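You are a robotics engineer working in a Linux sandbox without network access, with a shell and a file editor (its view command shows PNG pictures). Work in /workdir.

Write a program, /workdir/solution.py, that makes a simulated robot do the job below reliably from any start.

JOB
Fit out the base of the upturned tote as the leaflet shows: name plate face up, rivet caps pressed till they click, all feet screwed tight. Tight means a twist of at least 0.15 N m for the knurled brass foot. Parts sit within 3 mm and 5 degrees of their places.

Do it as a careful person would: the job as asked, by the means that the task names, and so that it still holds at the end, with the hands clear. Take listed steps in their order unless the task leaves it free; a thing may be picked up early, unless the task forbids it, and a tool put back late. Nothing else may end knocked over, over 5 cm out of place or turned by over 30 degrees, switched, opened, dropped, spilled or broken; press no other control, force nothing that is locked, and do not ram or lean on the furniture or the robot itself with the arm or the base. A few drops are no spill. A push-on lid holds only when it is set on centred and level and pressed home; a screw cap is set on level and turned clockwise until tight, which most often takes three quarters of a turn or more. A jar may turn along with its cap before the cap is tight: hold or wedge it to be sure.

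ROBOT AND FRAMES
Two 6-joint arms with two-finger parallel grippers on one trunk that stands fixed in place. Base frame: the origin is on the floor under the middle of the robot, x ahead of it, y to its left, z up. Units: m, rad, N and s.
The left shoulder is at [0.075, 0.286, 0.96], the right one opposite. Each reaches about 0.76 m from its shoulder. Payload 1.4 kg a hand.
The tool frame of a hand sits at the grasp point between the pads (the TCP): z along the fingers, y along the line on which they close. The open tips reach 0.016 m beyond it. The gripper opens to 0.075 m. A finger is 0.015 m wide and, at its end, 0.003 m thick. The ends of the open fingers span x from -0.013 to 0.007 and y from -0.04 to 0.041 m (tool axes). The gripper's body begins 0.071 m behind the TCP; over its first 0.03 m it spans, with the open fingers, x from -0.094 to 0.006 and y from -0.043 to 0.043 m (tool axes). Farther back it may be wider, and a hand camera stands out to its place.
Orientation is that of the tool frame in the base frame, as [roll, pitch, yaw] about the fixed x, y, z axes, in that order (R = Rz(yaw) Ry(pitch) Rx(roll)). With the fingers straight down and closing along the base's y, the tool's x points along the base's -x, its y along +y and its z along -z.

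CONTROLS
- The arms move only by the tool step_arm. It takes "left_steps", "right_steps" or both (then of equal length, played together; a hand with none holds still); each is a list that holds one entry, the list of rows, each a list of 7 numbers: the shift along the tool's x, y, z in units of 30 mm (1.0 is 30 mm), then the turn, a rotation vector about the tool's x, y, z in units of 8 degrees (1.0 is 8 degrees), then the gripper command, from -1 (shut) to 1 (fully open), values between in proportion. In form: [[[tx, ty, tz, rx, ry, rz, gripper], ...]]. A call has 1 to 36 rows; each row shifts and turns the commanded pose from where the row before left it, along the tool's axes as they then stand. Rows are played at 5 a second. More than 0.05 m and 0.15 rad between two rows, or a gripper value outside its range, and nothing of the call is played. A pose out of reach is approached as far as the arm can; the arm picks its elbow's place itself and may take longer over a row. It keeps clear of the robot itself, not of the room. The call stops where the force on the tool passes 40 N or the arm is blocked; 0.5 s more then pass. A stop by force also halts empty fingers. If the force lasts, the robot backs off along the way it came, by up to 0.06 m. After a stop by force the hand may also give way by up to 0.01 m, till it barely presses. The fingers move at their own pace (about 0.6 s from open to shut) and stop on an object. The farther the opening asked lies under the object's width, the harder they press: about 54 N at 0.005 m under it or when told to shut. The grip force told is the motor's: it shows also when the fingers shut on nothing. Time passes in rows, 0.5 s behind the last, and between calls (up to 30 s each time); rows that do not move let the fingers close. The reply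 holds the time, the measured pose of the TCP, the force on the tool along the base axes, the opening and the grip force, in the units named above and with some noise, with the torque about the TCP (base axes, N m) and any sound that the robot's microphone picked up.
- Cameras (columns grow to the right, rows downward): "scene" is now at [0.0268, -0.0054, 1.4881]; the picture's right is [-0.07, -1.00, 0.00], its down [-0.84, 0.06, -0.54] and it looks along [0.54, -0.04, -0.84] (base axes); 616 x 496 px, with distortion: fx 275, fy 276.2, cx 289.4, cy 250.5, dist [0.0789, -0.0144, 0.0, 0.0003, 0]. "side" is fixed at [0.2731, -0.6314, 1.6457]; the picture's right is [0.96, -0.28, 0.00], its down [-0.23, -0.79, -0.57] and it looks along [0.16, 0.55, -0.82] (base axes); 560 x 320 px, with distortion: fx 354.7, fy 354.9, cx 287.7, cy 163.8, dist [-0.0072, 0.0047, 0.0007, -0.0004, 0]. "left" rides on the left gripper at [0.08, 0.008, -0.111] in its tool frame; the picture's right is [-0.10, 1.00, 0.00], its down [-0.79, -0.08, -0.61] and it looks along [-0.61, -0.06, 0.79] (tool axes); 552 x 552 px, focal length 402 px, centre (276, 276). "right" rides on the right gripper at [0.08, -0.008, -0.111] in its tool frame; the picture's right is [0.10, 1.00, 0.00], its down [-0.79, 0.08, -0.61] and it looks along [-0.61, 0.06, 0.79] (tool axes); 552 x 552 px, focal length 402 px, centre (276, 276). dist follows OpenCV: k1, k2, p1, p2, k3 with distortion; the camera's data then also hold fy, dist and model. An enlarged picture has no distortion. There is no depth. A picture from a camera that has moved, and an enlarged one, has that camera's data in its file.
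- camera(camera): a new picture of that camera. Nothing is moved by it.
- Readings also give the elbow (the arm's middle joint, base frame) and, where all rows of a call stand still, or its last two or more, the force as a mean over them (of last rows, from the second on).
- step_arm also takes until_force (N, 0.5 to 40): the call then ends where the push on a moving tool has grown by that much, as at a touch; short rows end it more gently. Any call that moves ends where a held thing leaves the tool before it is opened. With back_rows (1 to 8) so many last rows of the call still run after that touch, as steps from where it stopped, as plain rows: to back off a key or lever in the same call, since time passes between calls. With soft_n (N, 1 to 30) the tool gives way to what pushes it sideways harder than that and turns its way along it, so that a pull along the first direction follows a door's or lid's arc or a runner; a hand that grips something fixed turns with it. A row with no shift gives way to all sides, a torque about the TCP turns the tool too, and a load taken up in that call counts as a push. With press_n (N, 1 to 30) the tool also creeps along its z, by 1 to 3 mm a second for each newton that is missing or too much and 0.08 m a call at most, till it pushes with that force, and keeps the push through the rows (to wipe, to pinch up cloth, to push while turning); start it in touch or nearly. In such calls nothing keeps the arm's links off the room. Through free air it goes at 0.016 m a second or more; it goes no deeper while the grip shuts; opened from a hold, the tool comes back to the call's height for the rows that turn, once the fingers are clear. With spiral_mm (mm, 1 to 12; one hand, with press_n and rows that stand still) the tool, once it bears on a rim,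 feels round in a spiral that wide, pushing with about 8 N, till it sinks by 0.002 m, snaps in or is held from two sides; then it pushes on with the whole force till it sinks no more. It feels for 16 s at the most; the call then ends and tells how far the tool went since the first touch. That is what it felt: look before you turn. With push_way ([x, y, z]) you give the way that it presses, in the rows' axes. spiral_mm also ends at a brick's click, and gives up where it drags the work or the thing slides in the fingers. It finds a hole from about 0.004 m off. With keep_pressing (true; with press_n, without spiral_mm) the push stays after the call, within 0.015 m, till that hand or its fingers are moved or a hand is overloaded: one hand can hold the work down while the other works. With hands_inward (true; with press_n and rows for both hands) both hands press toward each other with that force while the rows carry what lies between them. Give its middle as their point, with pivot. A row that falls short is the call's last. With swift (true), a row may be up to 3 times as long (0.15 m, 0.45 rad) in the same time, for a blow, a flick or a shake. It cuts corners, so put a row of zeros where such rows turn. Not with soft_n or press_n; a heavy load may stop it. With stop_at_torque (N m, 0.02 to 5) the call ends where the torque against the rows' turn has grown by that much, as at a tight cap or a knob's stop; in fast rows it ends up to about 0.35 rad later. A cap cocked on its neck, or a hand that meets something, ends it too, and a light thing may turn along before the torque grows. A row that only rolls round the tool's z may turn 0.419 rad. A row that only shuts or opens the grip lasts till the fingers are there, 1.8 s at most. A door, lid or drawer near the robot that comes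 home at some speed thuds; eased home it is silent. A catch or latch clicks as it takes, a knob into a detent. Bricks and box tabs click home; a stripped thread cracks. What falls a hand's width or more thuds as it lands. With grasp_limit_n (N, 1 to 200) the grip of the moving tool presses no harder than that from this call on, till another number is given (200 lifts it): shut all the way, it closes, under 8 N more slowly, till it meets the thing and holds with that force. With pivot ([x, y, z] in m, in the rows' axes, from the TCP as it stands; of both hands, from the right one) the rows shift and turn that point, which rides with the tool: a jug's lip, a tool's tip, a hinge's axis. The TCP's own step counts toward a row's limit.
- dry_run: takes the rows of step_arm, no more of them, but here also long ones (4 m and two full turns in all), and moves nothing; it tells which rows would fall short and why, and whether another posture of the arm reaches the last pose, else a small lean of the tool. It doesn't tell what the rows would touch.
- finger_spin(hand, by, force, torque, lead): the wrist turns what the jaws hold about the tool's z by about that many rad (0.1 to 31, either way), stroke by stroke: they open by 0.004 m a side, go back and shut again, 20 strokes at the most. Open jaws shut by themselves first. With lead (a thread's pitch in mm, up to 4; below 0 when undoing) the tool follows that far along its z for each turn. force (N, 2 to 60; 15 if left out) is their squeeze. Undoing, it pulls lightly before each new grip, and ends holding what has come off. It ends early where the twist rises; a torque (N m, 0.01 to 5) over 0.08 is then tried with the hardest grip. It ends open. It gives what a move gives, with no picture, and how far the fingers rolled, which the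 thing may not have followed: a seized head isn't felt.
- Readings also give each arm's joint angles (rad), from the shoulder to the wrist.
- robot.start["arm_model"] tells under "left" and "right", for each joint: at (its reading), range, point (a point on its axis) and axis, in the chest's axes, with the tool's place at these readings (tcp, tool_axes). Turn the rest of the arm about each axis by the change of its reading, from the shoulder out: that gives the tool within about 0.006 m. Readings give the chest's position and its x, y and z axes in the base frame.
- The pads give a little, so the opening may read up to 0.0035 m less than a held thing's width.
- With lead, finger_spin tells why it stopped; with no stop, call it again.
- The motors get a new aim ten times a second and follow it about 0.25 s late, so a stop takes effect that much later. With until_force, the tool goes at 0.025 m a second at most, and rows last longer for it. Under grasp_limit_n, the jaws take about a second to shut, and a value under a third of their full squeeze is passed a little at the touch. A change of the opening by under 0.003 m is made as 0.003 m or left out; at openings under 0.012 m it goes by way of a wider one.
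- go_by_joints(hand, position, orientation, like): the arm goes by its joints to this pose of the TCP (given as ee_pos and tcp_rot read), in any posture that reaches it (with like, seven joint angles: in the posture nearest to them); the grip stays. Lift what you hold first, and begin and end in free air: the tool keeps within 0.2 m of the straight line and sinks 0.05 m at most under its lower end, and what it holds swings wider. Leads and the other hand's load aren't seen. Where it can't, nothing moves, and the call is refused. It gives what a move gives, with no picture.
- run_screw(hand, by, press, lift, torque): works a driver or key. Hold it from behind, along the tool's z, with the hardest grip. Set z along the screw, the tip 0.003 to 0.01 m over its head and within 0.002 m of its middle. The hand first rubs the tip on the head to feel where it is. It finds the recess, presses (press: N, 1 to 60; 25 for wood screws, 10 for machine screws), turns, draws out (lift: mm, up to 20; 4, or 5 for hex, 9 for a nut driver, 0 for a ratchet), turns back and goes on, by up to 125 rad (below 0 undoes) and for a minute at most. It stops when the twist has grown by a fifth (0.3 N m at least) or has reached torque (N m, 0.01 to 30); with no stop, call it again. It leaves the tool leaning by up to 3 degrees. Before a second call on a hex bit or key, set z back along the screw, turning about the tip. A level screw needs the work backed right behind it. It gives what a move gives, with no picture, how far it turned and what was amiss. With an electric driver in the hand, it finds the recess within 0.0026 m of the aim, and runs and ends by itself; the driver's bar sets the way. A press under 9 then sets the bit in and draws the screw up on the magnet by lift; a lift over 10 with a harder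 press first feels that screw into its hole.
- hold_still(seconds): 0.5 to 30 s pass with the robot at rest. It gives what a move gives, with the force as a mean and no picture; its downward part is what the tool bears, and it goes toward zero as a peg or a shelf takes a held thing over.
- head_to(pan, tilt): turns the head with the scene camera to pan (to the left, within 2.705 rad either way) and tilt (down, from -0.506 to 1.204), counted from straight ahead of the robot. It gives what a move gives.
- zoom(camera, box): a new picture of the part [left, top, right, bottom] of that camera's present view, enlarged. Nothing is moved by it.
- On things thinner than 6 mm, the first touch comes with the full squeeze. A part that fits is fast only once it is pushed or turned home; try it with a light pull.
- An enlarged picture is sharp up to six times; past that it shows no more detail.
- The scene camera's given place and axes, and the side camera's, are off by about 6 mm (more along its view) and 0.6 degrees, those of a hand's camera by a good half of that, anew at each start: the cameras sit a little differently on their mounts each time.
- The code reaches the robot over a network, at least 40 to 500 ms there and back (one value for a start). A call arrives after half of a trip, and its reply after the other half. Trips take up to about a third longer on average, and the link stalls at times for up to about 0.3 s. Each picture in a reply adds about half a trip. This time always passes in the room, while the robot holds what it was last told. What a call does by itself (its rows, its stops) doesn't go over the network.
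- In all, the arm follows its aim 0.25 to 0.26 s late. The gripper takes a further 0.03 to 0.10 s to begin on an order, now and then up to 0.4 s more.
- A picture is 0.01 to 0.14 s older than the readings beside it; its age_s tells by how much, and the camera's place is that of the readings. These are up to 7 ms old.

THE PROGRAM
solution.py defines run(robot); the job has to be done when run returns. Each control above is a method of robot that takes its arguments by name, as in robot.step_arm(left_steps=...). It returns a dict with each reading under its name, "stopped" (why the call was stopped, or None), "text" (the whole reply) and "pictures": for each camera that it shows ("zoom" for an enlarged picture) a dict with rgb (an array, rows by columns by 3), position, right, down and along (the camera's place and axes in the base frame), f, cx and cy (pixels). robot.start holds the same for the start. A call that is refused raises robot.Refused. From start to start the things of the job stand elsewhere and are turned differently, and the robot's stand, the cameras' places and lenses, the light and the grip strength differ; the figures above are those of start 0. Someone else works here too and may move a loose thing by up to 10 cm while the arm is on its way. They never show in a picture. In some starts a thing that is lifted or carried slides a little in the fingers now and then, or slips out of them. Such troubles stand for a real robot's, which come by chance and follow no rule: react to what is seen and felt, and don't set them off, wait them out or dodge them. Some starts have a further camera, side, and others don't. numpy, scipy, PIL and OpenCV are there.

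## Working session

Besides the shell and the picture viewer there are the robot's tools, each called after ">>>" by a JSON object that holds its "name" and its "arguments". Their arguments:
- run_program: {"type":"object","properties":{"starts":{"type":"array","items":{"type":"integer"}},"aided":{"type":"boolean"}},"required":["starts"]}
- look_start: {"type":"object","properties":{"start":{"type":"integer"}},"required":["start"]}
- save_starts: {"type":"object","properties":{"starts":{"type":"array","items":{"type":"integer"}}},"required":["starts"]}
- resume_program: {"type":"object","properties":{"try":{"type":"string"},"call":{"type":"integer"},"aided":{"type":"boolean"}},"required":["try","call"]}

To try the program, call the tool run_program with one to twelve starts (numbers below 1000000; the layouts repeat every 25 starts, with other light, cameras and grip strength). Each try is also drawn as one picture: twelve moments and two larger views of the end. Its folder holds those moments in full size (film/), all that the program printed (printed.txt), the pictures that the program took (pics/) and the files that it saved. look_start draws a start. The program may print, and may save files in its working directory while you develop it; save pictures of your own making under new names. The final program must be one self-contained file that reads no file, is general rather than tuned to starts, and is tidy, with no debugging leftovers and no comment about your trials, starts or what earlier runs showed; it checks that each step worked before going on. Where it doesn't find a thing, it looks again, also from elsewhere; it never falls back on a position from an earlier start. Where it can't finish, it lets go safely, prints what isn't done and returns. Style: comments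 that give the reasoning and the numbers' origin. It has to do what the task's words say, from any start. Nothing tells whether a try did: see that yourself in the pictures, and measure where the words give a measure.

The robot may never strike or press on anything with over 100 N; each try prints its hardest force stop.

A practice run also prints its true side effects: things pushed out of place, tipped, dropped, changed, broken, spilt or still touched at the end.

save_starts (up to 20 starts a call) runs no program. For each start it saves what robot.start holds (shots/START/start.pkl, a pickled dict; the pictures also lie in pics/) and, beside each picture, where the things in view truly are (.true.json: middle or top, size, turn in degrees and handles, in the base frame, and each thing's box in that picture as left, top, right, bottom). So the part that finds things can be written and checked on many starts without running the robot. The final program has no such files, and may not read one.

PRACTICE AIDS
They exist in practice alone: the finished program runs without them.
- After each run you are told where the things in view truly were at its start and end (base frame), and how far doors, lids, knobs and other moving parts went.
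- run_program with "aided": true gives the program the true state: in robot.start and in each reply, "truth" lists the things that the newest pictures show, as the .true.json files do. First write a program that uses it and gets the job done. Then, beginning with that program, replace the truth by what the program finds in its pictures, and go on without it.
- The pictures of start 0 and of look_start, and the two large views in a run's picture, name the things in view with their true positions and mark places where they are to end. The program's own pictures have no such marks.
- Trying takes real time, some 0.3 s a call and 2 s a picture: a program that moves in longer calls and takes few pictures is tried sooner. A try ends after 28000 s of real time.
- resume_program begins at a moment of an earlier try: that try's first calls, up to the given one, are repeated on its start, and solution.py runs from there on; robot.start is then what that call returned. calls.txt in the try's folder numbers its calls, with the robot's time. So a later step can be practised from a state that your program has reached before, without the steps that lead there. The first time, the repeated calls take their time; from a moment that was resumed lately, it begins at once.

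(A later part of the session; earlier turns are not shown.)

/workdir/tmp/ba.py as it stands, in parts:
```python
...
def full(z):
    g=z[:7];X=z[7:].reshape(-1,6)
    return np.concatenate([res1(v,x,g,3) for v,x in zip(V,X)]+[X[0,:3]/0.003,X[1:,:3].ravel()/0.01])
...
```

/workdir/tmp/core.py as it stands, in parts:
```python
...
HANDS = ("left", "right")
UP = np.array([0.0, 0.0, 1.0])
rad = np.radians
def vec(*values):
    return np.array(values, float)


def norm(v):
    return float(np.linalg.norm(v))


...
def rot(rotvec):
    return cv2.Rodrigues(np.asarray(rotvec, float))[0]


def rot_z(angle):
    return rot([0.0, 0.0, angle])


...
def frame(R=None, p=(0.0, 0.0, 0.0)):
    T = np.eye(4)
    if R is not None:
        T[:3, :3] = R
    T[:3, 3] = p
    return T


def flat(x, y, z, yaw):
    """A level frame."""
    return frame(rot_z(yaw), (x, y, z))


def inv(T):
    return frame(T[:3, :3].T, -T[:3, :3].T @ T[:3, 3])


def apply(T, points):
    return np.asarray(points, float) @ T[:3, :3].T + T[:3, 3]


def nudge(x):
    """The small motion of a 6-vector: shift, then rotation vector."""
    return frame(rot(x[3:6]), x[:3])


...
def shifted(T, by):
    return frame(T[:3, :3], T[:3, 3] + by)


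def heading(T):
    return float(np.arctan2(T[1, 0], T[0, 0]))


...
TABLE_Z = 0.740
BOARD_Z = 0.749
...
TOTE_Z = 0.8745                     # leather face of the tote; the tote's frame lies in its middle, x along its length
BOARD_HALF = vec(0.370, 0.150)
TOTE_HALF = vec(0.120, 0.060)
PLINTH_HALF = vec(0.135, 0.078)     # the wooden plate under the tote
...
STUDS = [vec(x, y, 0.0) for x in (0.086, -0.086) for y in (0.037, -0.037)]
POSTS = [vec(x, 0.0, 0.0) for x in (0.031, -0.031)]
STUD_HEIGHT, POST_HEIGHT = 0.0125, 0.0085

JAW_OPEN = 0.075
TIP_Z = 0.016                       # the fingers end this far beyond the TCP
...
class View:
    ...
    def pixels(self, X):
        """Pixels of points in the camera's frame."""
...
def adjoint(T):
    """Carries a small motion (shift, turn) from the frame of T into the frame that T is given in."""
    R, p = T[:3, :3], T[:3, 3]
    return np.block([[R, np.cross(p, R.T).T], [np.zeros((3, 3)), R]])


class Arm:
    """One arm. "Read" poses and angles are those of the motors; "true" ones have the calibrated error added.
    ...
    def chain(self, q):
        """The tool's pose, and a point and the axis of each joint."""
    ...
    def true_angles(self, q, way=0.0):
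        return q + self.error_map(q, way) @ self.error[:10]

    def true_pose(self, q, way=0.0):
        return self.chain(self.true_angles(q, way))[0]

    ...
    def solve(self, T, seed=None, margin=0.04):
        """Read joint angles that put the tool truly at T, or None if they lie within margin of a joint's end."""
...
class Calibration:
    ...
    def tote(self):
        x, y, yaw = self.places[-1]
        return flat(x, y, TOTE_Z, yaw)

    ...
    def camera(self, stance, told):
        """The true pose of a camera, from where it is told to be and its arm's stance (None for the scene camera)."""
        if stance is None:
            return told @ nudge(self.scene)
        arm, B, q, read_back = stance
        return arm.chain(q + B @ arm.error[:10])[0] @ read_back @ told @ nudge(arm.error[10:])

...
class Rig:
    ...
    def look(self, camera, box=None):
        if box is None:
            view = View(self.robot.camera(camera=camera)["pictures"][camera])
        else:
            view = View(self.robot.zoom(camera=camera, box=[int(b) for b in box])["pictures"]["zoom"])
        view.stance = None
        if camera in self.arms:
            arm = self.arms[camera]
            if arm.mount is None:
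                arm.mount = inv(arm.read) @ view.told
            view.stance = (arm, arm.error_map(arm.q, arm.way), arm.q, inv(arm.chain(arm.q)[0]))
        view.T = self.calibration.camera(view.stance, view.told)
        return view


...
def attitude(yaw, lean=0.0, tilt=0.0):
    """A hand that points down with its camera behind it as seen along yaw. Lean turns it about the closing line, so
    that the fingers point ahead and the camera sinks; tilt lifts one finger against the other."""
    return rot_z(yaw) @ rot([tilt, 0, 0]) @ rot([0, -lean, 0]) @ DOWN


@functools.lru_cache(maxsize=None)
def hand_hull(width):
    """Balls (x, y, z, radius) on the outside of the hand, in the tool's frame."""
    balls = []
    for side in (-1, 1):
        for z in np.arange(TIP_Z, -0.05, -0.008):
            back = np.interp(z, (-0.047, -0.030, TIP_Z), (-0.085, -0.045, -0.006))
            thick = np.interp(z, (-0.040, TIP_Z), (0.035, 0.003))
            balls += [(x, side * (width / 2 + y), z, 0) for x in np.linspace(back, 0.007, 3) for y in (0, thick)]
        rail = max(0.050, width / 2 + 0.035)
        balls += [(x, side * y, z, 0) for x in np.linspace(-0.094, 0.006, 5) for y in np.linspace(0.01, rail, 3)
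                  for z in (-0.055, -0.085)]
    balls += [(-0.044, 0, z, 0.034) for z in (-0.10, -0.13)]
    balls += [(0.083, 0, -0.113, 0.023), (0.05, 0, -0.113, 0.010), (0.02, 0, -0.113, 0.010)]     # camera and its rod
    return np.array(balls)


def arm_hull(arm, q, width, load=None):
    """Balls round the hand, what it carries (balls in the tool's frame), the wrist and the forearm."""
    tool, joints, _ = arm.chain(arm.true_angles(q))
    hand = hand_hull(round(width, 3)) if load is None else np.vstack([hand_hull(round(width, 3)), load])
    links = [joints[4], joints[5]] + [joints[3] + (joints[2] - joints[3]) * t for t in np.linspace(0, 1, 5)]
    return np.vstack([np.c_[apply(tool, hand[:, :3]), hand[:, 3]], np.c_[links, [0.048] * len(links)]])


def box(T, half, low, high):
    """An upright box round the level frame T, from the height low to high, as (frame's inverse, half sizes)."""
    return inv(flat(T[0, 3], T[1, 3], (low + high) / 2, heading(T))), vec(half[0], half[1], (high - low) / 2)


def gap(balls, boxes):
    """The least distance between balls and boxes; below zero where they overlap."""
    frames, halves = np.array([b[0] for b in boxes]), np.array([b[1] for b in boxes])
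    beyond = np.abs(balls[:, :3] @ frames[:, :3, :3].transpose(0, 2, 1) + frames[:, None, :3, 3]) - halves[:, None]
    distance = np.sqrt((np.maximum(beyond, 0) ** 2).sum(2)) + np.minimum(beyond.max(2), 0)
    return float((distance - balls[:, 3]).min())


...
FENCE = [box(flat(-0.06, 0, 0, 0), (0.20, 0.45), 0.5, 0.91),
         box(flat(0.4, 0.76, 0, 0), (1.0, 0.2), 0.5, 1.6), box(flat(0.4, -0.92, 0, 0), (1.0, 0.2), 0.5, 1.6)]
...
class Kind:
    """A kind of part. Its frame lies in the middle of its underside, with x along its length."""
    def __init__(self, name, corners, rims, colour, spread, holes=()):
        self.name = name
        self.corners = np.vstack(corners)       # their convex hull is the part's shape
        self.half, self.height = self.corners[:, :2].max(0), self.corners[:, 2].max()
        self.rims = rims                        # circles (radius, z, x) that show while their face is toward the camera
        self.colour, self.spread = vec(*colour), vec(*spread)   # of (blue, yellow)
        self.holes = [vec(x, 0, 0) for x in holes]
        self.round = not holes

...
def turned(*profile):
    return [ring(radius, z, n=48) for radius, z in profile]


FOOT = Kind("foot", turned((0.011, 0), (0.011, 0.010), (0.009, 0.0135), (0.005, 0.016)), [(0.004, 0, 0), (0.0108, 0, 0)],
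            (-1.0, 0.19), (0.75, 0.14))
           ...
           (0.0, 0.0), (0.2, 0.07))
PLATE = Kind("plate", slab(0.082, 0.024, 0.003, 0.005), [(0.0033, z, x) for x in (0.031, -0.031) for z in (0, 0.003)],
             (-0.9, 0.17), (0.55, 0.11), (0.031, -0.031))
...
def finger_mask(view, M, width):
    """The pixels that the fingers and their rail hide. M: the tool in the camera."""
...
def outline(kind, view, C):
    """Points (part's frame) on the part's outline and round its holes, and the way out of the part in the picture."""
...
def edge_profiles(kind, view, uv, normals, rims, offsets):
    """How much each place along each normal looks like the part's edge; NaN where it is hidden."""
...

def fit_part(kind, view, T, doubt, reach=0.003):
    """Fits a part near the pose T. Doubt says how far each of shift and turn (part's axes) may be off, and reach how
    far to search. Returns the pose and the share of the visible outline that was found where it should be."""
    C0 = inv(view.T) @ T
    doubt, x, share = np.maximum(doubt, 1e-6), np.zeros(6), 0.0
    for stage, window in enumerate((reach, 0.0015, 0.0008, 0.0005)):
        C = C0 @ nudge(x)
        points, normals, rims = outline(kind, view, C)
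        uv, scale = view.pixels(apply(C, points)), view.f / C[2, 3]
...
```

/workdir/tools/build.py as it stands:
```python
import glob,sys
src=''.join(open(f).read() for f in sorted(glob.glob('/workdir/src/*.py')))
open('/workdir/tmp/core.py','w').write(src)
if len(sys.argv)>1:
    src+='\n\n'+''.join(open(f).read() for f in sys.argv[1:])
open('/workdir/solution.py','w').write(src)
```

```bash
cd /workdir; cat > tmp/study.py <<'E'
import sys,pickle,time,json,glob; sys.path.insert(0,'/workdir/tmp')
from core import *
def truth(s):
    seen={}
    for f in glob.glob(f'shots/{s}/pics/*.true.json'):
        for t in json.load(open(f))['things']: seen[(t['name'],tuple(t['centre']))]=t
    return list(seen.values())
def hull(arm,q,w):
    h=arm_hull(arm,q,w); tip=apply(arm.true_pose(q),(0,0,TIP_Z))
    h[:,3]+=np.clip(0.06*(np.linalg.norm(h[:,:3]-tip,axis=1)-w/2-0.005),0,0.008); return h
for s in range(12):
    st=pickle.load(open(f'shots/{s}/start.pkl','rb')); arms=[Arm(st,h) for h in HANDS]; TT=truth(s)
    g=lambda n:[t for t in TT if n in t['name']]
    t=g('bag')[0]; T=flat(*t['centre'][:2],TOTE_Z,rad(t['yaw']))
    B=FENCE+[box(T,PLINTH_HALF,0.7,0.775),box(T,TOTE_HALF+(0.002,0.004),0.7,TOTE_Z),box(flat(0.5,0,0,0),(1,1),0.5,TABLE_Z)]
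    def ok(a,P,w,B=B,m=0.06):
        q=a.solve(P,margin=m); return q is not None and gap(hull(a,q,w),B)>0
    print('==',s,t['centre'],t['yaw'])
    for p in g('foot')+g('cap'):
        c=np.array(p['centre']); z0=0.749 if c[2]>0.751 else 0.74; out=[]
        B2=B+[box(flat(0.5,0,0,0),(1,1),0.5,z0)]
        for a in arms:
            L=[l for l in range(-30,50,5) if any(ok(a,frame(R:=attitude(rad(y),rad(l)),vec(c[0],c[1],z0+0.002+0.007*abs(np.sin(rad(l))))-R@vec(0,0,TIP_Z)),0.034,B2) for y in range(-180,180,10))]
            out.append(L)
        if 0 not in out[0]+out[1]: print(p['name'][-4:],c,p['tilt'],out)
    for nm,pins,z in (('stud',STUDS,0.007),('post',POSTS,0.005)):
      for p in pins:
        c=apply(T,p); out=[]
        for a in arms:
            o={}
            for l in range(-30,50,5):
                n=sum(ok(a,frame(R:=attitude(rad(y),rad(l)),c+(0,0,z+0.007*abs(np.sin(rad(l))))-R@vec(0,0,TIP_Z)),0.032) for y in range(-180,180,10))
                if n: o[l]=n*10
            out.append(o)
        a=int(np.argmin([norm((c-a.base)[:2]) for a in arms])); print(nm,round(norm((c-arms[a].base)[:2]),3),HANDS[a],out[a] if 0 not in out[a] else ('upright',out[a][0]))
E
python3 tmp/study.py
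```

```text
== 0 [0.546, -0.061, 0.818] 11.0
stud 0.634 right {40: 30, 45: 70}
stud 0.618 right {40: 70, 45: 90}
stud 0.472 right ('upright', 110)
stud 0.449 right ('upright', 220)
post 0.572 right {30: 80, 35: 100, 40: 120, 45: 120}
post 0.512 right ('upright', 10)
== 1 [0.47, -0.085, 0.818] -92.0
foot [ 0.585 -0.091  0.757] 0 [[], []]
stud 0.462 right ('upright', 140)
stud 0.392 right ('upright', 240)
stud 0.541 right {-30: 30, -25: 30, -20: 20, -15: 10, 20: 40, 25: 100, 30: 120, 35: 130, 40: 140, 45: 140}
stud 0.48 left ('upright', 90)
post 0.448 right ('upright', 240)
post 0.479 right ('upright', 90)
== 2 [0.495, -0.07, 0.818] -90.0
foot [ 0.647 -0.082  0.748] 0 [[], []]
 cap [ 0.617 -0.237  0.754] 0 [[], [-30, -25, -20, -15, -10, 20, 25, 30, 35, 40, 45]]
stud 0.493 right ('upright', 50)
stud 0.423 right ('upright', 240)
stud 0.551 left {-30: 20, -25: 20, -20: 20, -15: 10, 25: 80, 30: 110, 35: 120, 40: 130, 45: 130}
stud 0.489 left ('upright', 60)
post 0.478 right ('upright', 100)
post 0.507 right ('upright', 20)
== 3 [0.495, -0.02, 0.818] -90.0
foot [0.641 0.024 0.748] 0 [[], []]
foot [ 0.611 -0.103  0.757] 0 [[], []]
stud 0.51 right ('upright', 10)
stud 0.443 right ('upright', 240)
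stud 0.527 left {-30: 50, -25: 40, -20: 40, -15: 20, -10: 20, 20: 100, 25: 120, 30: 140, 35: 140, 40: 150, 45: 150}
stud 0.462 left ('upright', 140)
post 0.501 right ('upright', 20)
post 0.522 left {-30: 50, -25: 50, -20: 50, -15: 30, -10: 20, -5: 10, 20: 120, 25: 140, 30: 140, 35: 150, 40: 150, 45: 160}
== 4 [0.452, -0.117, 0.818] -91.0
foot [ 0.61  -0.049  0.748] 180 [[45], [35, 40, 45]]
stud 0.438 right ('upright', 240)
stud 0.367 right ('upright', 240)
stud 0.507 right ('upright', 20)
stud 0.447 right ('upright', 240)
post 0.42 right ('upright', 240)
post 0.447 right ('upright', 240)
== 5 [0.404, -0.175, 0.818] 178.0
foot [0.553 0.015 0.752] 31 [[-30, -25, -20, -15, 20, 25, 30, 35, 40, 45], [-30, 25, 30, 35, 40, 45]]
foot [ 0.24  -0.13   0.757] 0 [[], [-20]]
stud 0.272 right ('upright', 250)
stud 0.307 right ('upright', 240)
stud 0.437 right ('upright', 240)
stud 0.459 right ('upright', 140)
post 0.337 right ('upright', 240)
post 0.395 right ('upright', 240)
== 6 [0.422, -0.066, 0.818] -95.0
foot [ 0.549 -0.019  0.757] 0 [[], [-30, -20, -15, -10]]
stud 0.417 right ('upright', 240)
stud 0.352 right ('upright', 240)
stud 0.496 left ('upright', 40)
stud 0.433 left ('upright', 240)
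post 0.413 right ('upright', 240)
post 0.451 right ('upright', 220)
== 7 [0.431, -0.071, 0.818] -169.0
stud 0.342 right ('upright', 250)
stud 0.374 right ('upright', 240)
stud 0.507 right ('upright', 20)
stud 0.529 right {-30: 40, -25: 40, -20: 40, -15: 30, -10: 10, 20: 90, 25: 120, 30: 130, 35: 140, 40: 150, 45: 150}
post 0.407 right ('upright', 240)
post 0.465 right ('upright', 120)
== 8 [0.556, -0.138, 0.818] -32.0
foot [ 0.615 -0.399  0.757] 0 [[], [-30, -25, -20, -15, -10, 20, 25, 30, 35, 40, 45]]
stud 0.607 right {35: 40, 40: 80, 45: 100}
stud 0.556 right {-30: 20, -25: 20, -20: 20, 25: 70, 30: 100, 35: 110, 40: 130, 45: 130}
stud 0.503 right ('upright', 30)
stud 0.44 right ('upright', 240)
post 0.542 right {-30: 20, -25: 20, -20: 20, -15: 10, 20: 40, 25: 100, 30: 120, 35: 130, 40: 140, 45: 140}
post 0.503 right ('upright', 20)
== 9 [0.445, -0.111, 0.818] -93.0
foot [ 0.59  -0.01   0.752] 36 [[35, 40, 45], [35, 40, 45]]
foot [ 0.418 -0.272  0.757] 0 [[], [-30, -25, -20, 40, 45]]
 cap [ 0.598 -0.101  0.745] 180 [[], [-30, -25, -20, -15, 30, 35, 40, 45]]
stud 0.429 right ('upright', 240)
stud 0.359 right ('upright', 240)
stud 0.506 right ('upright', 20)
stud 0.448 right ('upright', 240)
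post 0.415 right ('upright', 240)
post 0.445 right ('upright', 240)
== 10 [0.395, -0.07, 0.818] -90.0
stud 0.399 right ('upright', 240)
stud 0.331 right ('upright', 240)
stud 0.468 left ('upright', 120)
stud 0.412 left ('upright', 240)
post 0.389 right ('upright', 240)
post 0.425 right ('upright', 240)
== 11 [0.51, -0.168, 0.818] 82.0
foot [ 0.6   -0.374  0.757] 0 [[], [-30, -25, -20, -15, -10, -5, 15, 20, 25, 30, 35, 40, 45]]
stud 0.48 right ('upright', 90)
stud 0.542 right {-30: 30, -25: 30, -20: 30, -15: 10, 20: 40, 25: 100, 30: 120, 35: 130, 40: 140, 45: 140}
stud 0.405 right ('upright', 240)
stud 0.476 right ('upright', 100)
post 0.483 right ('upright', 80)
post 0.457 right ('upright', 170)
```

```bash
cd /workdir; cat > tmp/study2.py <<'E'
exec(open('tmp/study.py').read().split('for s in range')[0])
for s,c in ((1,(0.585,-0.091,.757)),(2,(0.647,-0.082,0.748)),(3,(0.641,0.024,0.748)),(3,(0.611,-0.103,0.757)),(5,(0.24,-0.13,0.757)),(6,(0.549,-0.019,0.757)),(4,(0.61,-0.049,0.748))):
    st=pickle.load(open(f'shots/{s}/start.pkl','rb')); arms=[Arm(st,h) for h in HANDS]; TT=truth(s)
    t=[t for t in TT if 'bag' in t['name']][0]; z0=0.749 if c[2]>0.751 else 0.74
    C=[]
    for a in arms:
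        for l in range(-30,50,5):
            for y in range(-180,180,10):
                q=a.solve(frame(R:=attitude(rad(y),rad(l)),vec(c[0],c[1],z0+0.002+0.007*abs(np.sin(rad(l))))-R@vec(0,0,TIP_Z)),margin=0.06)
                if q is not None: C.append((a.hand[0],l,y,hull(a,q,0.034)))
    print(s,c,len(C))
    for d in (0,0.02,0.04,0.06,0.08,0.10):
        T=flat(t['centre'][0]-d*(-1 if s==5 else 1),t['centre'][1],TOTE_Z,rad(t['yaw']))
        B=FENCE+[box(T,PLINTH_HALF,0.7,0.775),box(T,TOTE_HALF+(0.002,0.004),0.7,TOTE_Z),box(flat(0.5,0,0,0),(1,1),0.5,z0)]
        G=[c[:3] for c in C if gap(c[3],B)>0]; print('  ',d,len(G),G[:6])
E
python3 tmp/study2.py; ls runs/001*/ runs/001*/pics | head -40
```

```text
1 (0.585, -0.091, 0.757) 95
   0 0 []
   0.02 10 [('r', -30, -90), ('r', -25, -90), ('r', -20, -90), ('r', 25, 70), ('r', 30, 80), ('r', 35, 80)]
   0.04 18 [('r', -30, -100), ('r', -30, -90), ('r', -25, -100), ('r', -25, -90), ('r', -20, -100), ('r', -20, -90)]
   0.06 25 [('l', 45, -70), ('r', -30, -100), ('r', -30, -90), ('r', -25, -100), ('r', -25, -90), ('r', -20, -100)]
   0.08 34 [('l', 40, -50), ('l', 45, -70), ('l', 45, -60), ('r', -30, -100), ('r', -30, -90), ('r', -25, -100)]
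   0.1 53 [('l', 40, -50), ('l', 40, -40), ('l', 45, -70), ('l', 45, -60), ('l', 45, -50), ('r', -30, -100)]
2 (0.647, -0.082, 0.748) 24
   0 0 []
   0.02 0 []
   0.04 3 [('r', 35, 50), ('r', 40, 60), ('r', 45, 60)]
   0.06 6 [('r', 35, 40), ('r', 35, 50), ('r', 40, 50), ('r', 40, 60), ('r', 45, 50), ('r', 45, 60)]
   0.08 11 [('r', 35, 20), ('r', 35, 30), ('r', 35, 40), ('r', 35, 50), ('r', 40, 30), ('r', 40, 40)]
   0.1 21 [('r', 35, 0), ('r', 35, 10), ('r', 35, 20), ('r', 35, 30), ('r', 35, 40), ('r', 35, 50)]
3 (0.641, 0.024, 0.748) 19
   0 0 []
   0.02 1 [('l', 45, -60)]
   0.04 1 [('l', 45, -60)]
   0.06 4 [('l', 40, -50), ('l', 45, -60), ('l', 45, -50), ('r', 45, 50)]
   0.08 7 [('l', 40, -50), ('l', 40, -40), ('l', 45, -60), ('l', 45, -50), ('l', 45, -40), ('r', 45, 40)]
   0.1 11 [('l', 40, -50), ('l', 40, -40), ('l', 40, -30), ('l', 40, -20), ('l', 45, -60), ('l', 45, -50)]
3 (0.611, -0.103, 0.757) 58
   0 0 []
   0.02 5 [('r', -30, -100), ('r', -25, -100), ('r', 40, 70), ('r', 40, 80), ('r', 45, 80)]
   0.04 18 [('r', -30, -100), ('r', -25, -100), ('r', 25, 40), ('r', 25, 50), ('r', 30, 40), ('r', 30, 50)]
   0.06 23 [('r', -30, -100), ('r', -25, -100), ('r', 25, 40), ('r', 25, 50), ('r', 30, 40), ('r', 30, 50)]
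   0.08 25 [('r', -30, -100), ('r', -25, -100), ('r', 25, 30), ('r', 25, 40), ('r', 25, 50), ('r', 30, 30)]
   0.1 29 [('r', -30, -100), ('r', -30, 140), ('r', -25, -100), ('r', -25, 140), ('r', 25, 30), ('r', 25, 40)]
5 (0.24, -0.13, 0.757) 666
   0 1 [('r', -20, 110)]
   0.02 82 [('l', -5, -110), ('l', -5, -100), ('l', -5, -90), ('l', 0, -120), ('l', 0, -110), ('l', 0, -100)]
   0.04 168 [('l', -5, -110), ('l', -5, -100), ('l', -5, -90), ('l', 0, -120), ('l', 0, -110), ('l', 0, -100)]
   0.06 220 [('l', -10, 50), ('l', -5, -110), ('l', -5, -100), ('l', -5, -90), ('l', -5, 50), ('l', 0, -120)]
   0.08 264 [('l', -20, 50), ('l', -15, 50), ('l', -10, 40), ('l', -10, 50), ('l', -5, -110), ('l', -5, -100)]
   0.1 308 [('l', -30, 50), ('l', -25, 50), ('l', -20, 40), ('l', -20, 50), ('l', -15, 30), ('l', -15, 40)]
6 (0.549, -0.019, 0.757) 144
   0 4 [('r', -30, -80), ('r', -20, -90), ('r', -15, -90), ('r', -10, -90)]
   0.02 32 [('l', -30, 90), ('l', -25, 90), ('l', 25, -60), ('l', 30, -80), ('l', 30, -70), ('l', 35, -90)]
   0.04 49 [('l', -30, 90), ('l', -25, 90), ('l', 25, -60), ('l', 25, -50), ('l', 30, -80), ('l', 30, -70)]
   0.06 57 [('l', -30, 90), ('l', -25, 90), ('l', 25, -60), ('l', 25, -50), ('l', 30, -80), ('l', 30, -70)]
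   0.08 69 [('l', -30, 90), ('l', -25, 90), ('l', 25, -60), ('l', 25, -50), ('l', 25, -40), ('l', 30, -80)]
   0.1 92 [('l', -30, -150), ('l', -30, 90), ('l', -25, 90), ('l', 25, -60), ('l', 25, -50), ('l', 25, -40)]
4 (0.61, -0.049, 0.748) 50
   0 4 [('l', 45, -60), ('r', 35, 70), ('r', 40, 70), ('r', 45, 80)]
   0.02 10 [('l', 40, -50), ('l', 40, -40), ('l', 45, -60), ('l', 45, -50), ('r', 35, 60), ('r', 35, 70)]
   0.04 15 [('l', 40, -50), ('l', 40, -40), ('l', 45, -60), ('l', 45, -50), ('l', 45, -40), ('r', 30, 50)]
   0.06 21 [('l', 40, -50), ('l', 40, -40), ('l', 45, -60), ('l', 45, -50), ('l', 45, -40), ('r', 30, 30)]
   0.08 31 [('l', 40, -50), ('l', 40, -40), ('l', 40, -30), ('l', 45, -60), ('l', 45, -50), ('l', 45, -40)]
   0.1 48 [('l', 40, -50), ('l', 40, -40), ('l', 40, -30), ('l', 40, -20), ('l', 40, -10), ('l', 45, -60)]
runs/001_start0/:
calls.txt
film
film.png
pics
printed.txt
solution.py

runs/001_start0/pics:
000_left.json
000_left.png
000_right.json
000_right.png
000_scene.json
000_scene.png
000_side.json
000_side.png
001_zoom.json
001_zoom.png
002_zoom.json
002_zoom.png
003_zoom.json
003_zoom.png
004_zoom.json
004_zoom.png
005_zoom.json
005_zoom.png
006_zoom.json
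006_zoom.png
007_zoom.json
007_zoom.png
008_zoom.json
008_zoom.png
```

View /workdir/shots/3/pics/000_side.png

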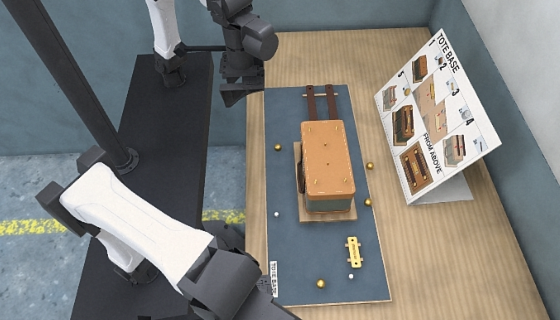

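```bash
cd /workdir; python3 - <<'E'
import pickle,numpy as np
L=pickle.load(open('runs/017_start5/log.pkl','rb'))
for l in L[:2]: print({k:v for k,v in l['pic'].items() if k!='rgb'},l['pic']['rgb'].shape,l['box'])
E
grep -h -i "stopped\|sound\|heard" runs/01[2-6]*/printed.txt | cut -c1-400 | tail -12; tail -5 runs/015_start5/calls.txt | cut -c1-300; cat dev/t4.py
```

```text
{'position': array([ 0.2692, -0.1326,  1.0254]), 'right': array([ 0.8016,  0.5963, -0.0437]), 'down': array([ 0.4936, -0.6187,  0.6112]), 'along': array([ 0.3374, -0.5115, -0.7903]), 'f': 401.8, 'cx': 276.0, 'cy': 276.0, 'age_s': 0.021} (552, 552, 3) None
{'position': array([ 0.2692, -0.1326,  1.0254]), 'right': array([ 0.8015,  0.5964, -0.0439]), 'down': array([ 0.4936, -0.6183,  0.6116]), 'along': array([ 0.3376, -0.5119, -0.79  ]), 'f': 2240.5, 'cx': 348.5, 'cy': 440.5, 'age_s': 0.041} (552, 552, 3) [np.float64(214.0562832008636), np.float64(197.9463541468854), np.float64(312.43577425345427), np.float64(296.3258451994761)]
spin 359.2 [ 0.3288 -0.2277  0.8908] z [-0.022 -0.011 -1.   ] yaw -109.9 F [ 0.19 -0.15  0.68] T [-0.01  0.    0.  ] w 0.0 19.5 ['fingers rolled: 0.0', 'strokes: 0', 'stopped: the jaws are shut, and hold nothing']
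spin 361.4 [ 0.3288 -0.2277  0.8908] z [-0.022 -0.011 -1.   ] yaw -109.9 F [0.27 0.11 0.58] T [-0.03  0.01  0.01] w 0.0 19.8 ['fingers rolled: 0.0', 'strokes: 0', 'stopped: the jaws are shut, and hold nothing']
spin 363.6 [ 0.3288 -0.2277  0.8908] z [-0.022 -0.011 -1.   ] yaw -109.9 F [ 0.28 -0.2   0.74] T [-0.05  0.03  0.01] w 0.0 19.0 ['fingers rolled: 0.0', 'strokes: 0', 'stopped: the jaws are shut, and hold nothing']
spin 365.8 [ 0.3288 -0.2277  0.8908] z [-0.022 -0.011 -1.   ] yaw -109.9 F [ 0.35 -0.09  0.7 ] T [-0.04  0.    0.01] w 0.0 19.8 ['fingers rolled: 0.0', 'strokes: 0', 'stopped: the jaws are shut, and hold nothing']
spin 368.0 [ 0.3288 -0.2277  0.8908] z [-0.022 -0.011 -1.   ] yaw -109.9 F [ 0.15 -0.14  0.69] T [0.01 0.   0.01] w 0.0 18.9 ['fingers rolled: 0.0', 'strokes: 0', 'stopped: the jaws are shut, and hold nothing']
spin 370.2 [ 0.3288 -0.2277  0.8908] z [-0.022 -0.011 -1.   ] yaw -109.9 F [ 0.13 -0.39  0.85] T [-0.03  0.   -0.02] w 0.0 19.3 ['fingers rolled: 0.0', 'strokes: 0', 'stopped: the jaws are shut, and hold nothing']
spin 372.4 [ 0.3288 -0.2277  0.8908] z [-0.022 -0.011 -1.   ] yaw -109.9 F [ 0.04 -0.41  0.73] T [-0.08 -0.01 -0.01] w 0.0 19.1 ['fingers rolled: 0.0', 'strokes: 0', 'stopped: the jaws are shut, and hold nothing']
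spin 374.6 [ 0.3288 -0.2276  0.8908] z [-0.022 -0.011 -1.   ] yaw -109.9 F [ 0.22 -0.12  0.73] T [-0.03  0.02 -0.01] w 0.0 19.2 ['fingers rolled: 0.0', 'strokes: 0', 'stopped: the jaws are shut, and hold nothing']
spin 376.8 [ 0.3288 -0.2276  0.8908] z [-0.022 -0.011 -1.   ] yaw -109.9 F [ 0.12 -0.18  0.8 ] T [-0.02  0.03  0.03] w 0.0 18.6 ['fingers rolled: 0.0', 'strokes: 0', 'stopped: the jaws are shut, and hold nothing']
touch 464.1 [ 0.4256 -0.1776  0.944 ] z [ 0.088 -0.012 -0.996] yaw -1.3 F [1.3 0.5 0.7] T [-0.02  0.   -0.01] w 0.0 39.3 ["stopped in row 2 (right hand): the force on the tool changed by as much as was asked; the commanded pose now lies on the row's line, as far along as the tool got"]
touch 502.3 [ 0.3886 -0.1768  0.9037] z [-0.004  0.009 -1.   ] yaw 17.2 F [ 0.3 -1.3 -0.5] T [0.01 0.01 0.01] w 0.013 20.0 ["stopped in row 2 (right hand): the force on the tool changed by as much as was asked; the commanded pose now lies on the row's line, as far along as the tool got"]
touch 549.4 [ 0.448  -0.1805  0.9005] z [ 0.484  0.15  -0.862] yaw 17.1 F [-1.3  0.  -0.2] T [ 0.02 -0.09  0.02] w 0.0 23.2 ["stopped in row 5 (right hand): the force on the tool changed by as much as was asked; the commanded pose now lies on the row's line, as far along as the tool got"]
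315 412.4 s step_arm
316 414.8 s step_arm
317 417.0 s step_arm
318 419.2 s step_arm
319 420.4 s step_arm
def run(robot):
    s=Dev(robot); a=s.arms['right']; a.jaw=0.031
    s.restore('012_start5')
    try:
        s.shift(a,(0,0,0.04))
        T=s.off@flat(0.458,-0.329,REST_Z,rad(-91)); H=pick(s,a,PLATE,T,hold(0,1,0,-0.002),'plate')
        seat=lambda T,h:T@flat(0,0,h,0) if (T[0,0]*H[0,0]<0) else T@flat(0,0,h,np.pi)
        T=s.calibration.tote; s.travel(a,seat(T,0.03)@inv(H))
        for k,h in enumerate((0.014,0.0105)):
            H,v=in_hand(s,a,PLATE,H,vec(.001,.001,.001,0.02,0.02,0.02),f'pl{k}'); T=tote_from(s,v); servo(s,a,PLATE,H,seat(T,h))
        s.shift(a,(0,0,-0.010),0.002,until_force=4); s.say(a,'touch'); print('rel',unnudge(inv(seat(T,0))@a.tool@H))
        H,v=in_hand(s,a,PLATE,H,vec(.001,.001,.001,0.02,0.02,0.02),'pl3'); print(tr(s,'plate'))
        s.grip(a,0.036); s.shift(a,(0,0,0.04)); v=s.look('right'); print(tr(s,'plate'))
        P,sh=fit_part(PLATE,v,seat(tote_from(s,v),0),vec(.002,.002,.002,0.03,0.03,0.03)); print(unnudge(inv(seat(T,0))@P),sh)
        for n,(xy,post,lean) in enumerate([((0.314,-0.414),POSTS[0],0),((0.464,-0.429),POSTS[1],rad(30))]):
            T=s.off@flat(*xy,BOARD_Z,0); T[:3,:3]=rot_z(np.arctan2(*(T[:3,3]-a.base)[1::-1]))
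            H=pick(s,a,CAP,T,hold(lean,0,0,0.002),f'cap{n}')
            seat=lambda T,h:flat(*apply(T,post+(0,0,h)),0.3)
            T=s.calibration.tote; s.travel(a,seat(T,0.03)@inv(H))
            for k,h in enumerate((0.014,0.0105)):
                H,v=in_hand(s,a,CAP,H,vec(.001,.001,.001,0.02,0.02,0),f'c{n}{k}'); T=tote_from(s,v); servo(s,a,CAP,H,seat(T,h))
            s.shift(a,(0,0,-0.010),0.002,until_force=4); s.say(a,'touch'); print('rel',unnudge(inv(seat(T,0))@a.tool@H))
            H,v=in_hand(s,a,CAP,H,vec(.001,.001,.001,0.02,0.02,0),f'c{n}3'); print(tr(s,'cap',apply(T,post)))
            for f in (6,12,18,25):
                s.play(a,[np.eye(4)]*5,press_n=f,push_way=[float(x) for x in a.tool[:3,:3].T@-UP]); s.say(a,'press'); print('rel',unnudge(inv(seat(T,0))@a.tool@H))
                H,v=in_hand(s,a,CAP,H,vec(.001,.001,.001,0.02,0.02,0),f'c{n}p{f}'); print(tr(s,'cap',apply(T,post)))
                if 'click' in s.reply['text']: break
            s.shift(a,(0,0,0.003)); s.grip(a,0.024); s.shift(a,(0,0,0.04)); s.look('right'); print(tr(s,'cap',apply(T,post)))
    finally: s.save()
```

```bash
cd /workdir; python3 - <<'E'
import re
def sub(f,a,b):
    s=open(f).read(); assert a in s,(f,a); open(f,'w').write(s.replace(a,b))
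sub('src/b_dims.py','STUD_HEIGHT, POST_HEIGHT = 0.0125, 0.0085\n','')
s=open('src/f_move.py').read()
a=s.index('@functools.lru_cache'); b=s.index('def box(')
s=s[:a]+'''@functools.lru_cache(maxsize=None)
def hand_hull(width):
    """Balls (x, y, z, radius) on the outside of the hand, in the tool's frame."""
    balls = []
    for side in (-1, 1):
        for z in np.arange(TIP_Z, -0.05, -0.007):
            back = np.interp(z, (-0.047, -0.030, TIP_Z), (-0.085, -0.045, -0.006))
            thick = np.interp(z, (-0.040, TIP_Z), (0.035, 0.003))
            across = np.linspace(0, thick, 2 + int(thick / 0.015))
            balls += [(x, side * (width / 2 + y), z, 0) for x in (back, 0.007) for y in across]
            balls += [(x, side * (width / 2 + y), z, 0) for x in np.arange(-0.001, back, -0.014) for y in (0, thick)]
        rail = max(0.050, width / 2 + 0.035)
        balls += [(x, side * y, z, 0) for x, z in ((-0.094, -0.055), (-0.094, -0.085), (0.006, -0.055), (0.006, -0.085))
                  for y in np.linspace(0.006, rail, 5)]
        balls += [(x, side * rail, z, 0) for x in np.linspace(-0.077, -0.011, 5) for z in (-0.055, -0.085)]
    balls += [(-0.044, 0, z, 0.034) for z in (-0.10, -0.13)]
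    balls += [(0.083, 0, -0.113, 0.023), (0.05, 0, -0.113, 0.010), (0.02, 0, -0.113, 0.010)]     # camera and its rod
    return np.array(balls)


def arm_hull(arm, q, width, load=(), caution=0.0):
    """Balls round the hand, what it carries (balls in the tool's frame), the wrist and the forearm.

    The fingertips are placed by sight, so errors grow with the distance from them: the balls grow by caution times that.
    """
    tool, joints, _ = arm.chain(arm.true_angles(q))
    hand = np.vstack([hand_hull(round(width, 3)), *load])
    links = [joints[4], joints[5]] + [joints[3] + (joints[2] - joints[3]) * t for t in np.linspace(0, 1, 5)]
    from_tips = np.r_[np.minimum(TIP_Z - hand[:, 2], 0.12), [0.12] * len(links)]
    radii = np.r_[hand[:, 3], [0.048] * len(links)] + caution * from_tips
    return np.c_[np.vstack([apply(tool, hand[:, :3]), links]), radii]


'''+s[b:]
s=s.replace('width, load=None):\n    """The lowest','width, load=()):\n    """The lowest')
open('src/f_move.py','w').write(s)

sub('src/e_rig.py','''        view.T = self.calibration.camera(view.stance, view.told)
''','''            view.hidden = finger_mask(view, inv(arm.camera_in_tool), arm.width)
        view.T = self.calibration.camera(view.stance, view.told)
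''')
s=open('src/g_parts.py').read()
a=s.index('FOOT = Kind'); b=s.index('PLATE = Kind')
s=s[:a]+'''FOOT = Kind("foot", turned((0.011, 0), (0.011, 0.0097), (0.0092, 0.013), (0.0054, 0.0157)), [(0.004, 0, 0), (0.0108, 0, 0)],
            (-1.0, 0.19), (0.75, 0.14))
CAP = Kind("cap", turned((0.007, 0), (0.007, 0.0077), (0.005, 0.010)), [(0.005, 0.010, 0), (0.0037, 0, 0), (0.007, 0, 0)],
           (0.0, 0.0), (0.2, 0.07))
STUD = Kind("stud", turned((0.003, 0), (0.003, 0.0112), (0.002, 0.0128)), [(0.002, 0.0128, 0)], (0, 0), (1, 1))
POST = Kind("post", turned((0.0025, 0), (0.0025, 0.0074), (0.0016, 0.0091)), [(0.0016, 0.0091, 0)], (0, 0), (1, 1))
'''+s[b:]
s=s.replace('''        self.rims = rims ''','''        self.band = self.corners[self.corners[:, 1] > self.half[1] - 1e-6, 2].max()    # height of its straight side
        self.rims = rims ''')
s=s[:s.index('def fit_part')]+'''def fit_outline(kind, view, T, covariance, reach):
    """Fits a part near the pose T, searching reach (m) to each side of its outline. Returns the pose, its covariance
    and the share of the visible outline that was found where it should be.

    A seventh unknown lets all edges lie up to 0.04 mm too far out or in, so that size is not trusted blindly for depth.
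    """
    C0 = inv(view.T) @ T
    root = np.diag(np.full(7, 0.00004))
    root[:6, :6] = np.linalg.cholesky(covariance + 1e-14 * np.eye(6))
    u = np.zeros(7)
    for stage, window in enumerate((reach, 0.0015, 0.0008, 0.0005)):
        C = C0 @ nudge(root @ u)
        points, normals, rims = outline(kind, view, C)
        uv, scale = view.pixels(apply(C, points)), view.f / max(C[2, 3], 0.05)
        window = max(window * scale, 2.0)
        offsets = np.linspace(-1.5, 1.5, 61) * window
        profiles = edge_profiles(kind, view, uv, normals, rims, offsets)
        shown = np.isfinite(profiles[:, 27:34]).all(1)
        profiles, expected = np.nan_to_num(profiles), np.zeros(len(uv))
        if stage == 0:                  # first the shift in the picture that suits the whole outline best
            shifts = np.array(list(itertools.product(np.linspace(-window, window, 31), repeat=2)))
            index = np.round(shifts @ normals.T / window * 20 + 30).astype(int)
            soft = np.sqrt(cv2.GaussianBlur(profiles, (7, 1), 0))
            expected = normals @ shifts[soft[np.arange(len(uv)), index].sum(1).argmax()]
            window = max(0.4 * window, 2.0)
        weighted = profiles * np.exp(-0.5 * ((offsets - expected[:, None]) / window) ** 2)
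        near_peak = np.abs(offsets - offsets[weighted.argmax(1), None])
        crest = np.where(near_peak < max(1.5, view.f / 600, 1.1 * (offsets[1] - offsets[0])), profiles, 0) ** 2
        found = (weighted.max(1) > 0.02) & shown
        if found.sum() < 10:
            return T, covariance, 0.0
        edges = uv + normals * (crest @ offsets / (crest.sum(1) + 1e-12))[:, None]

        def misses(u):
            return ((view.pixels(apply(C0 @ nudge(root @ u), points)) - edges) * normals).sum(1) + root[6] @ u * scale

        J = np.array([misses(u + 0.01 * d) - misses(u) for d in np.eye(7)]).T / 0.01
        for _ in range(6):              # Gauss-Newton with Cauchy weights; four neighbouring points count as one
            miss = misses(u)
            noise = max(0.0001 * scale, 0.3, np.median(np.abs(miss[found])))
            weights = found / (noise ** 2 + miss ** 2) / 4
            information = J.T @ (J * weights[:, None]) + np.eye(7)
            u = u - np.linalg.solve(information, J.T @ (weights * miss) + u)
    share = (found & (np.abs(misses(u)) < max(0.0004 * scale, 0.7))).sum() / max(shown.sum(), len(uv) / 3)
    return T @ nudge(root @ u), (root @ np.linalg.inv(information) @ root.T)[:6, :6], float(share)


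class Thing:
    """A part, or the tote: its pose T, and the covariance of a small motion in its own axes."""

    def __init__(self, kind, T, *doubt):
        self.kind, self.T, self.covariance = kind, T, np.zeros((6, 6))
        self.loosen(*doubt)

    def loosen(self, shift=0.0, height=0.0, tilt=0.0, spin=0.0):
        """Adds doubt: level shift, height, tilt, and spin about the vertical."""
        R = np.kron(np.eye(2), self.T[:3, :3])
        self.covariance = self.covariance + R.T @ np.diag(vec(shift, shift, height, tilt, tilt, spin) ** 2 + 1e-12) @ R

    def refine(self, view, reach, least=0.6, feature=None):
        """Takes in a picture of the thing, or of a feature (kind, pose) on it, if enough of the outline fits."""
        kind, at = feature or (self.kind, np.eye(4))
        into, back = adjoint(inv(at)), adjoint(at)
        T, covariance, share = fit_outline(kind, view, self.T @ at, into @ self.covariance @ into.T, reach)
        if share >= least:
            self.T, self.covariance = T @ inv(at), back @ covariance @ back.T
        return share >= least

    @property
    def tilt(self):
        return float(np.arccos(np.clip(self.T[2, 2], -1, 1)))

    @property
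    def middle(self):
        return apply(self.T, (0, 0, self.kind.band / 2))
'''
open('src/g_parts.py','w').write(s)
E
cat > src/h_bench.py <<'E'


# ---------------------------------------------------------------------------------------------------------------
# What stands where, and which grips and stances there are
# ---------------------------------------------------------------------------------------------------------------
def box_round(kind, T, margin=0.002):
    """The upright box round a part."""
    level = flat(0, 0, 0, heading(T))
    corners = apply(inv(level) @ T, kind.corners)
    low, high = corners.min(0), corners.max(0)
    return box(level @ frame(p=(low + high) / 2), (high - low)[:2] / 2 + margin, low[2] - 0.01, high[2] + margin / 2)


def balls_round(kind, T):
    """Balls that cover a part."""
    reach = kind.half[0] - kind.half[1]
    centres = [(x, 0, kind.height / 2) for x in np.linspace(-reach, reach, 1 + int(reach / 0.008))]
    return np.c_[apply(T, centres), np.full(len(centres), kind.half[1] + 0.001)]


class Bench:
    def __init__(self):
        self.board = None               # level frame, x along the board's length
        self.tote = None                # a Thing
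        self.fixed = []                 # boxes of the slats and the leaflet
        self.loose = []                 # Things
        self.fitted = []                # (kind, pose on the tote)

    def inside_board(self, p):
        """How far a point lies inside the board's edge."""
        return float((BOARD_HALF - np.abs(apply(inv(self.board), p)[:2])).min())

    def pins(self):
        return [(STUD, frame(p=p)) for p in STUDS] + [(POST, frame(p=p)) for p in POSTS]

    def tote_boxes(self, T):
        return ([box(T, PLINTH_HALF + 0.002, 0.7, 0.78), box(T, TOTE_HALF + (0.002, 0.004), 0.7, T[2, 3])]
                + [box_round(kind, T @ at, 0.001) for kind, at in self.pins() + self.fitted])

    def boxes(self, without=None, tote=None):
        return (FENCE + self.fixed + self.tote_boxes(self.tote.T if tote is None else tote)
                + [box(flat(0.5, 0, 0, 0), (1, 1), 0.5, TABLE_Z), box(self.board, BOARD_HALF, 0.5, BOARD_Z)]
                + [box_round(part.kind, part.T) for part in self.loose if part is not without])


HOVER = 0.028                           # every grip and every placing is come down to from this much higher
CLEAR = 0.005                           # between each open finger and the part
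LEANS = rad(np.arange(-30, 46, 5))      # beyond these the finger rail or the camera would touch what the part lies on
YAWS = rad(np.arange(-180, 180, 10))


def opening(kind):
    return 2 * (kind.half[1] + CLEAR)


def lean_cost(lean):
    """Leaning costs a little, and more once the camera's view gets too flat to show distance well."""
    return 0.3 * abs(lean) + 4 * max(0.0, lean - rad(25)) ** 2 + 4 * max(0.0, -lean - rad(20)) ** 2


def round_grip(kind, T, R, floor):
    """Where a hand turned as R grips a round part at T: with the part's straight side as deep between the pads as is
    possible while the fingertips stay 1.5 mm off the floor and, for an upright part, off its underside."""
    middle = apply(T, (0, 0, kind.band / 2))
    room = middle[2] - floor - 0.0015
    sine, cosine = abs(R[2, 0]), -R[2, 2]
    inside = min(0.0065, room / max(2 * sine, 1e-6))        # from the finger's lower side; 6.5 mm is its middle
    deep = min(0.005, (room - inside * sine) / cosine)
    return frame(R, middle - R @ vec(0.007 - inside if R[2, 0] < 0 else inside - 0.006, 0, TIP_Z - deep))


def slab_grip(kind, R, offset, under):
    """The tool in the frame of a plate or runner: its higher fingertip reaches that far under the underside."""
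    corner = vec(np.interp(-R[2, 0], (-0.25, 0.25), (-0.006, 0.007)), 0, TIP_Z)
    lowest = min((R @ vec(x, 0, TIP_Z))[2] for x in (-0.006, 0.007))
    p = vec(offset, 0, 0) - R @ corner
    return frame(R, (p[0], p[1], -under - lowest - kind.half[1] * abs(R[2, 1])))


def strain(arm, P, width, boxes):
    """The cost of working at the tool pose P, come down to from above: infinite if out of reach or room, else it grows
    with a nearly straight elbow, a joint near its end, and things close by."""
    q = arm.solve(P, margin=0.06)
    if q is None or gap(arm_hull(arm, q, width, caution=0.06), boxes) < 0:
        return np.inf
    over = arm.solve(shifted(P, HOVER * UP), q)
    if over is None:
        return np.inf
    to_end = np.minimum(q - arm.limits[0], arm.limits[1] - q)[[3, 4, 5]].min()
    return (1.5 * max(0.0, 0.95 - min(q[2], over[2])) + 2 * max(0.0, 0.25 - to_end)
            + 0.4 * (gap(arm_hull(arm, q, width, caution=0.15), boxes) < 0))


def cheapest(options, cost):
    """(total cost, option) of the best of the options (own cost, option), or (inf, None)."""
    best = (np.inf, None)
    for own, option in sorted(options, key=lambda entry: entry[0]):
        if own >= best[0]:
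            break
        total = own + cost(*option)
        if total < best[0]:
            best = (total, option)
    return best


def seat_stance(arm, kind, H, seat, tote, boxes):
    """(cost, pose on the tote) for setting a part that lies at H in the hand onto its seat, turned as is easiest."""
    lean = np.arctan2(-H[0, 2], -H[2, 2]) * -1
    if abs(lean) > rad(47):
        return np.inf, None
    turns = YAWS if kind.round else (0.0, np.pi)
    rolls = (0.0,) if kind.round else rad([0, -5, 5])       # the holes are wide enough for a slab to go on a little askew
    options = [(3 * abs(roll), (seat @ frame(rot_z(turn) @ rot([roll, 0, 0])),)) for turn in turns for roll in rolls]

    def cost(S):
        P = tote @ S @ inv(H)
        dip = min(apply(P, (x, y, TIP_Z))[2] for x in (-0.006, 0.007) for y in (-opening(kind) / 2 - 0.003, opening(kind) / 2 + 0.003))
        short = max(0.0, tote[2, 3] + 0.001 - dip)          # the fingertips stop it that far over its seat
        return np.inf if short > 0.0065 else 60 * short + strain(arm, shifted(P, short * UP), opening(kind), boxes)

    total, option = cheapest(options, cost)
    return total + lean_cost(lean), option and option[0]
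E
python3 tools/build.py; python3 -c "
import sys; sys.path.insert(0,'tmp')
from core import *
print(hand_hull(0.03).shape, FOOT.band, CAP.band, PLATE.band)
for l in (-30,0,20,45):
    R=attitude(0.3,rad(l)); P=round_grip(FOOT,np.eye(4),R,0); H=inv(P); print(l,np.degrees(np.arctan2(H[0,2],-H[2,2])),R[2,0],apply(P,[(-.006,0,TIP_Z),(.007,0,TIP_Z)]).round(4).tolist())
"
```

```text
(305, 4) 0.0097 0.0077 0.003
-30 29.999999999999996 0.49999999999999994 [[0.0018, 0.0006, 0.0015], [-0.0089, -0.0028, 0.008]]
0 0.0 0.0 [[0.0062, 0.0019, 0.0015], [-0.0062, -0.0019, 0.0015]]
20 -20.0 -0.3420201433256687 [[0.0079, 0.0024, 0.0059], [-0.0038, -0.0012, 0.0015]]
45 -45.0 -0.7071067811865475 [[0.0088, 0.0027, 0.0107], [0.0, 0.0, 0.0015]]
```

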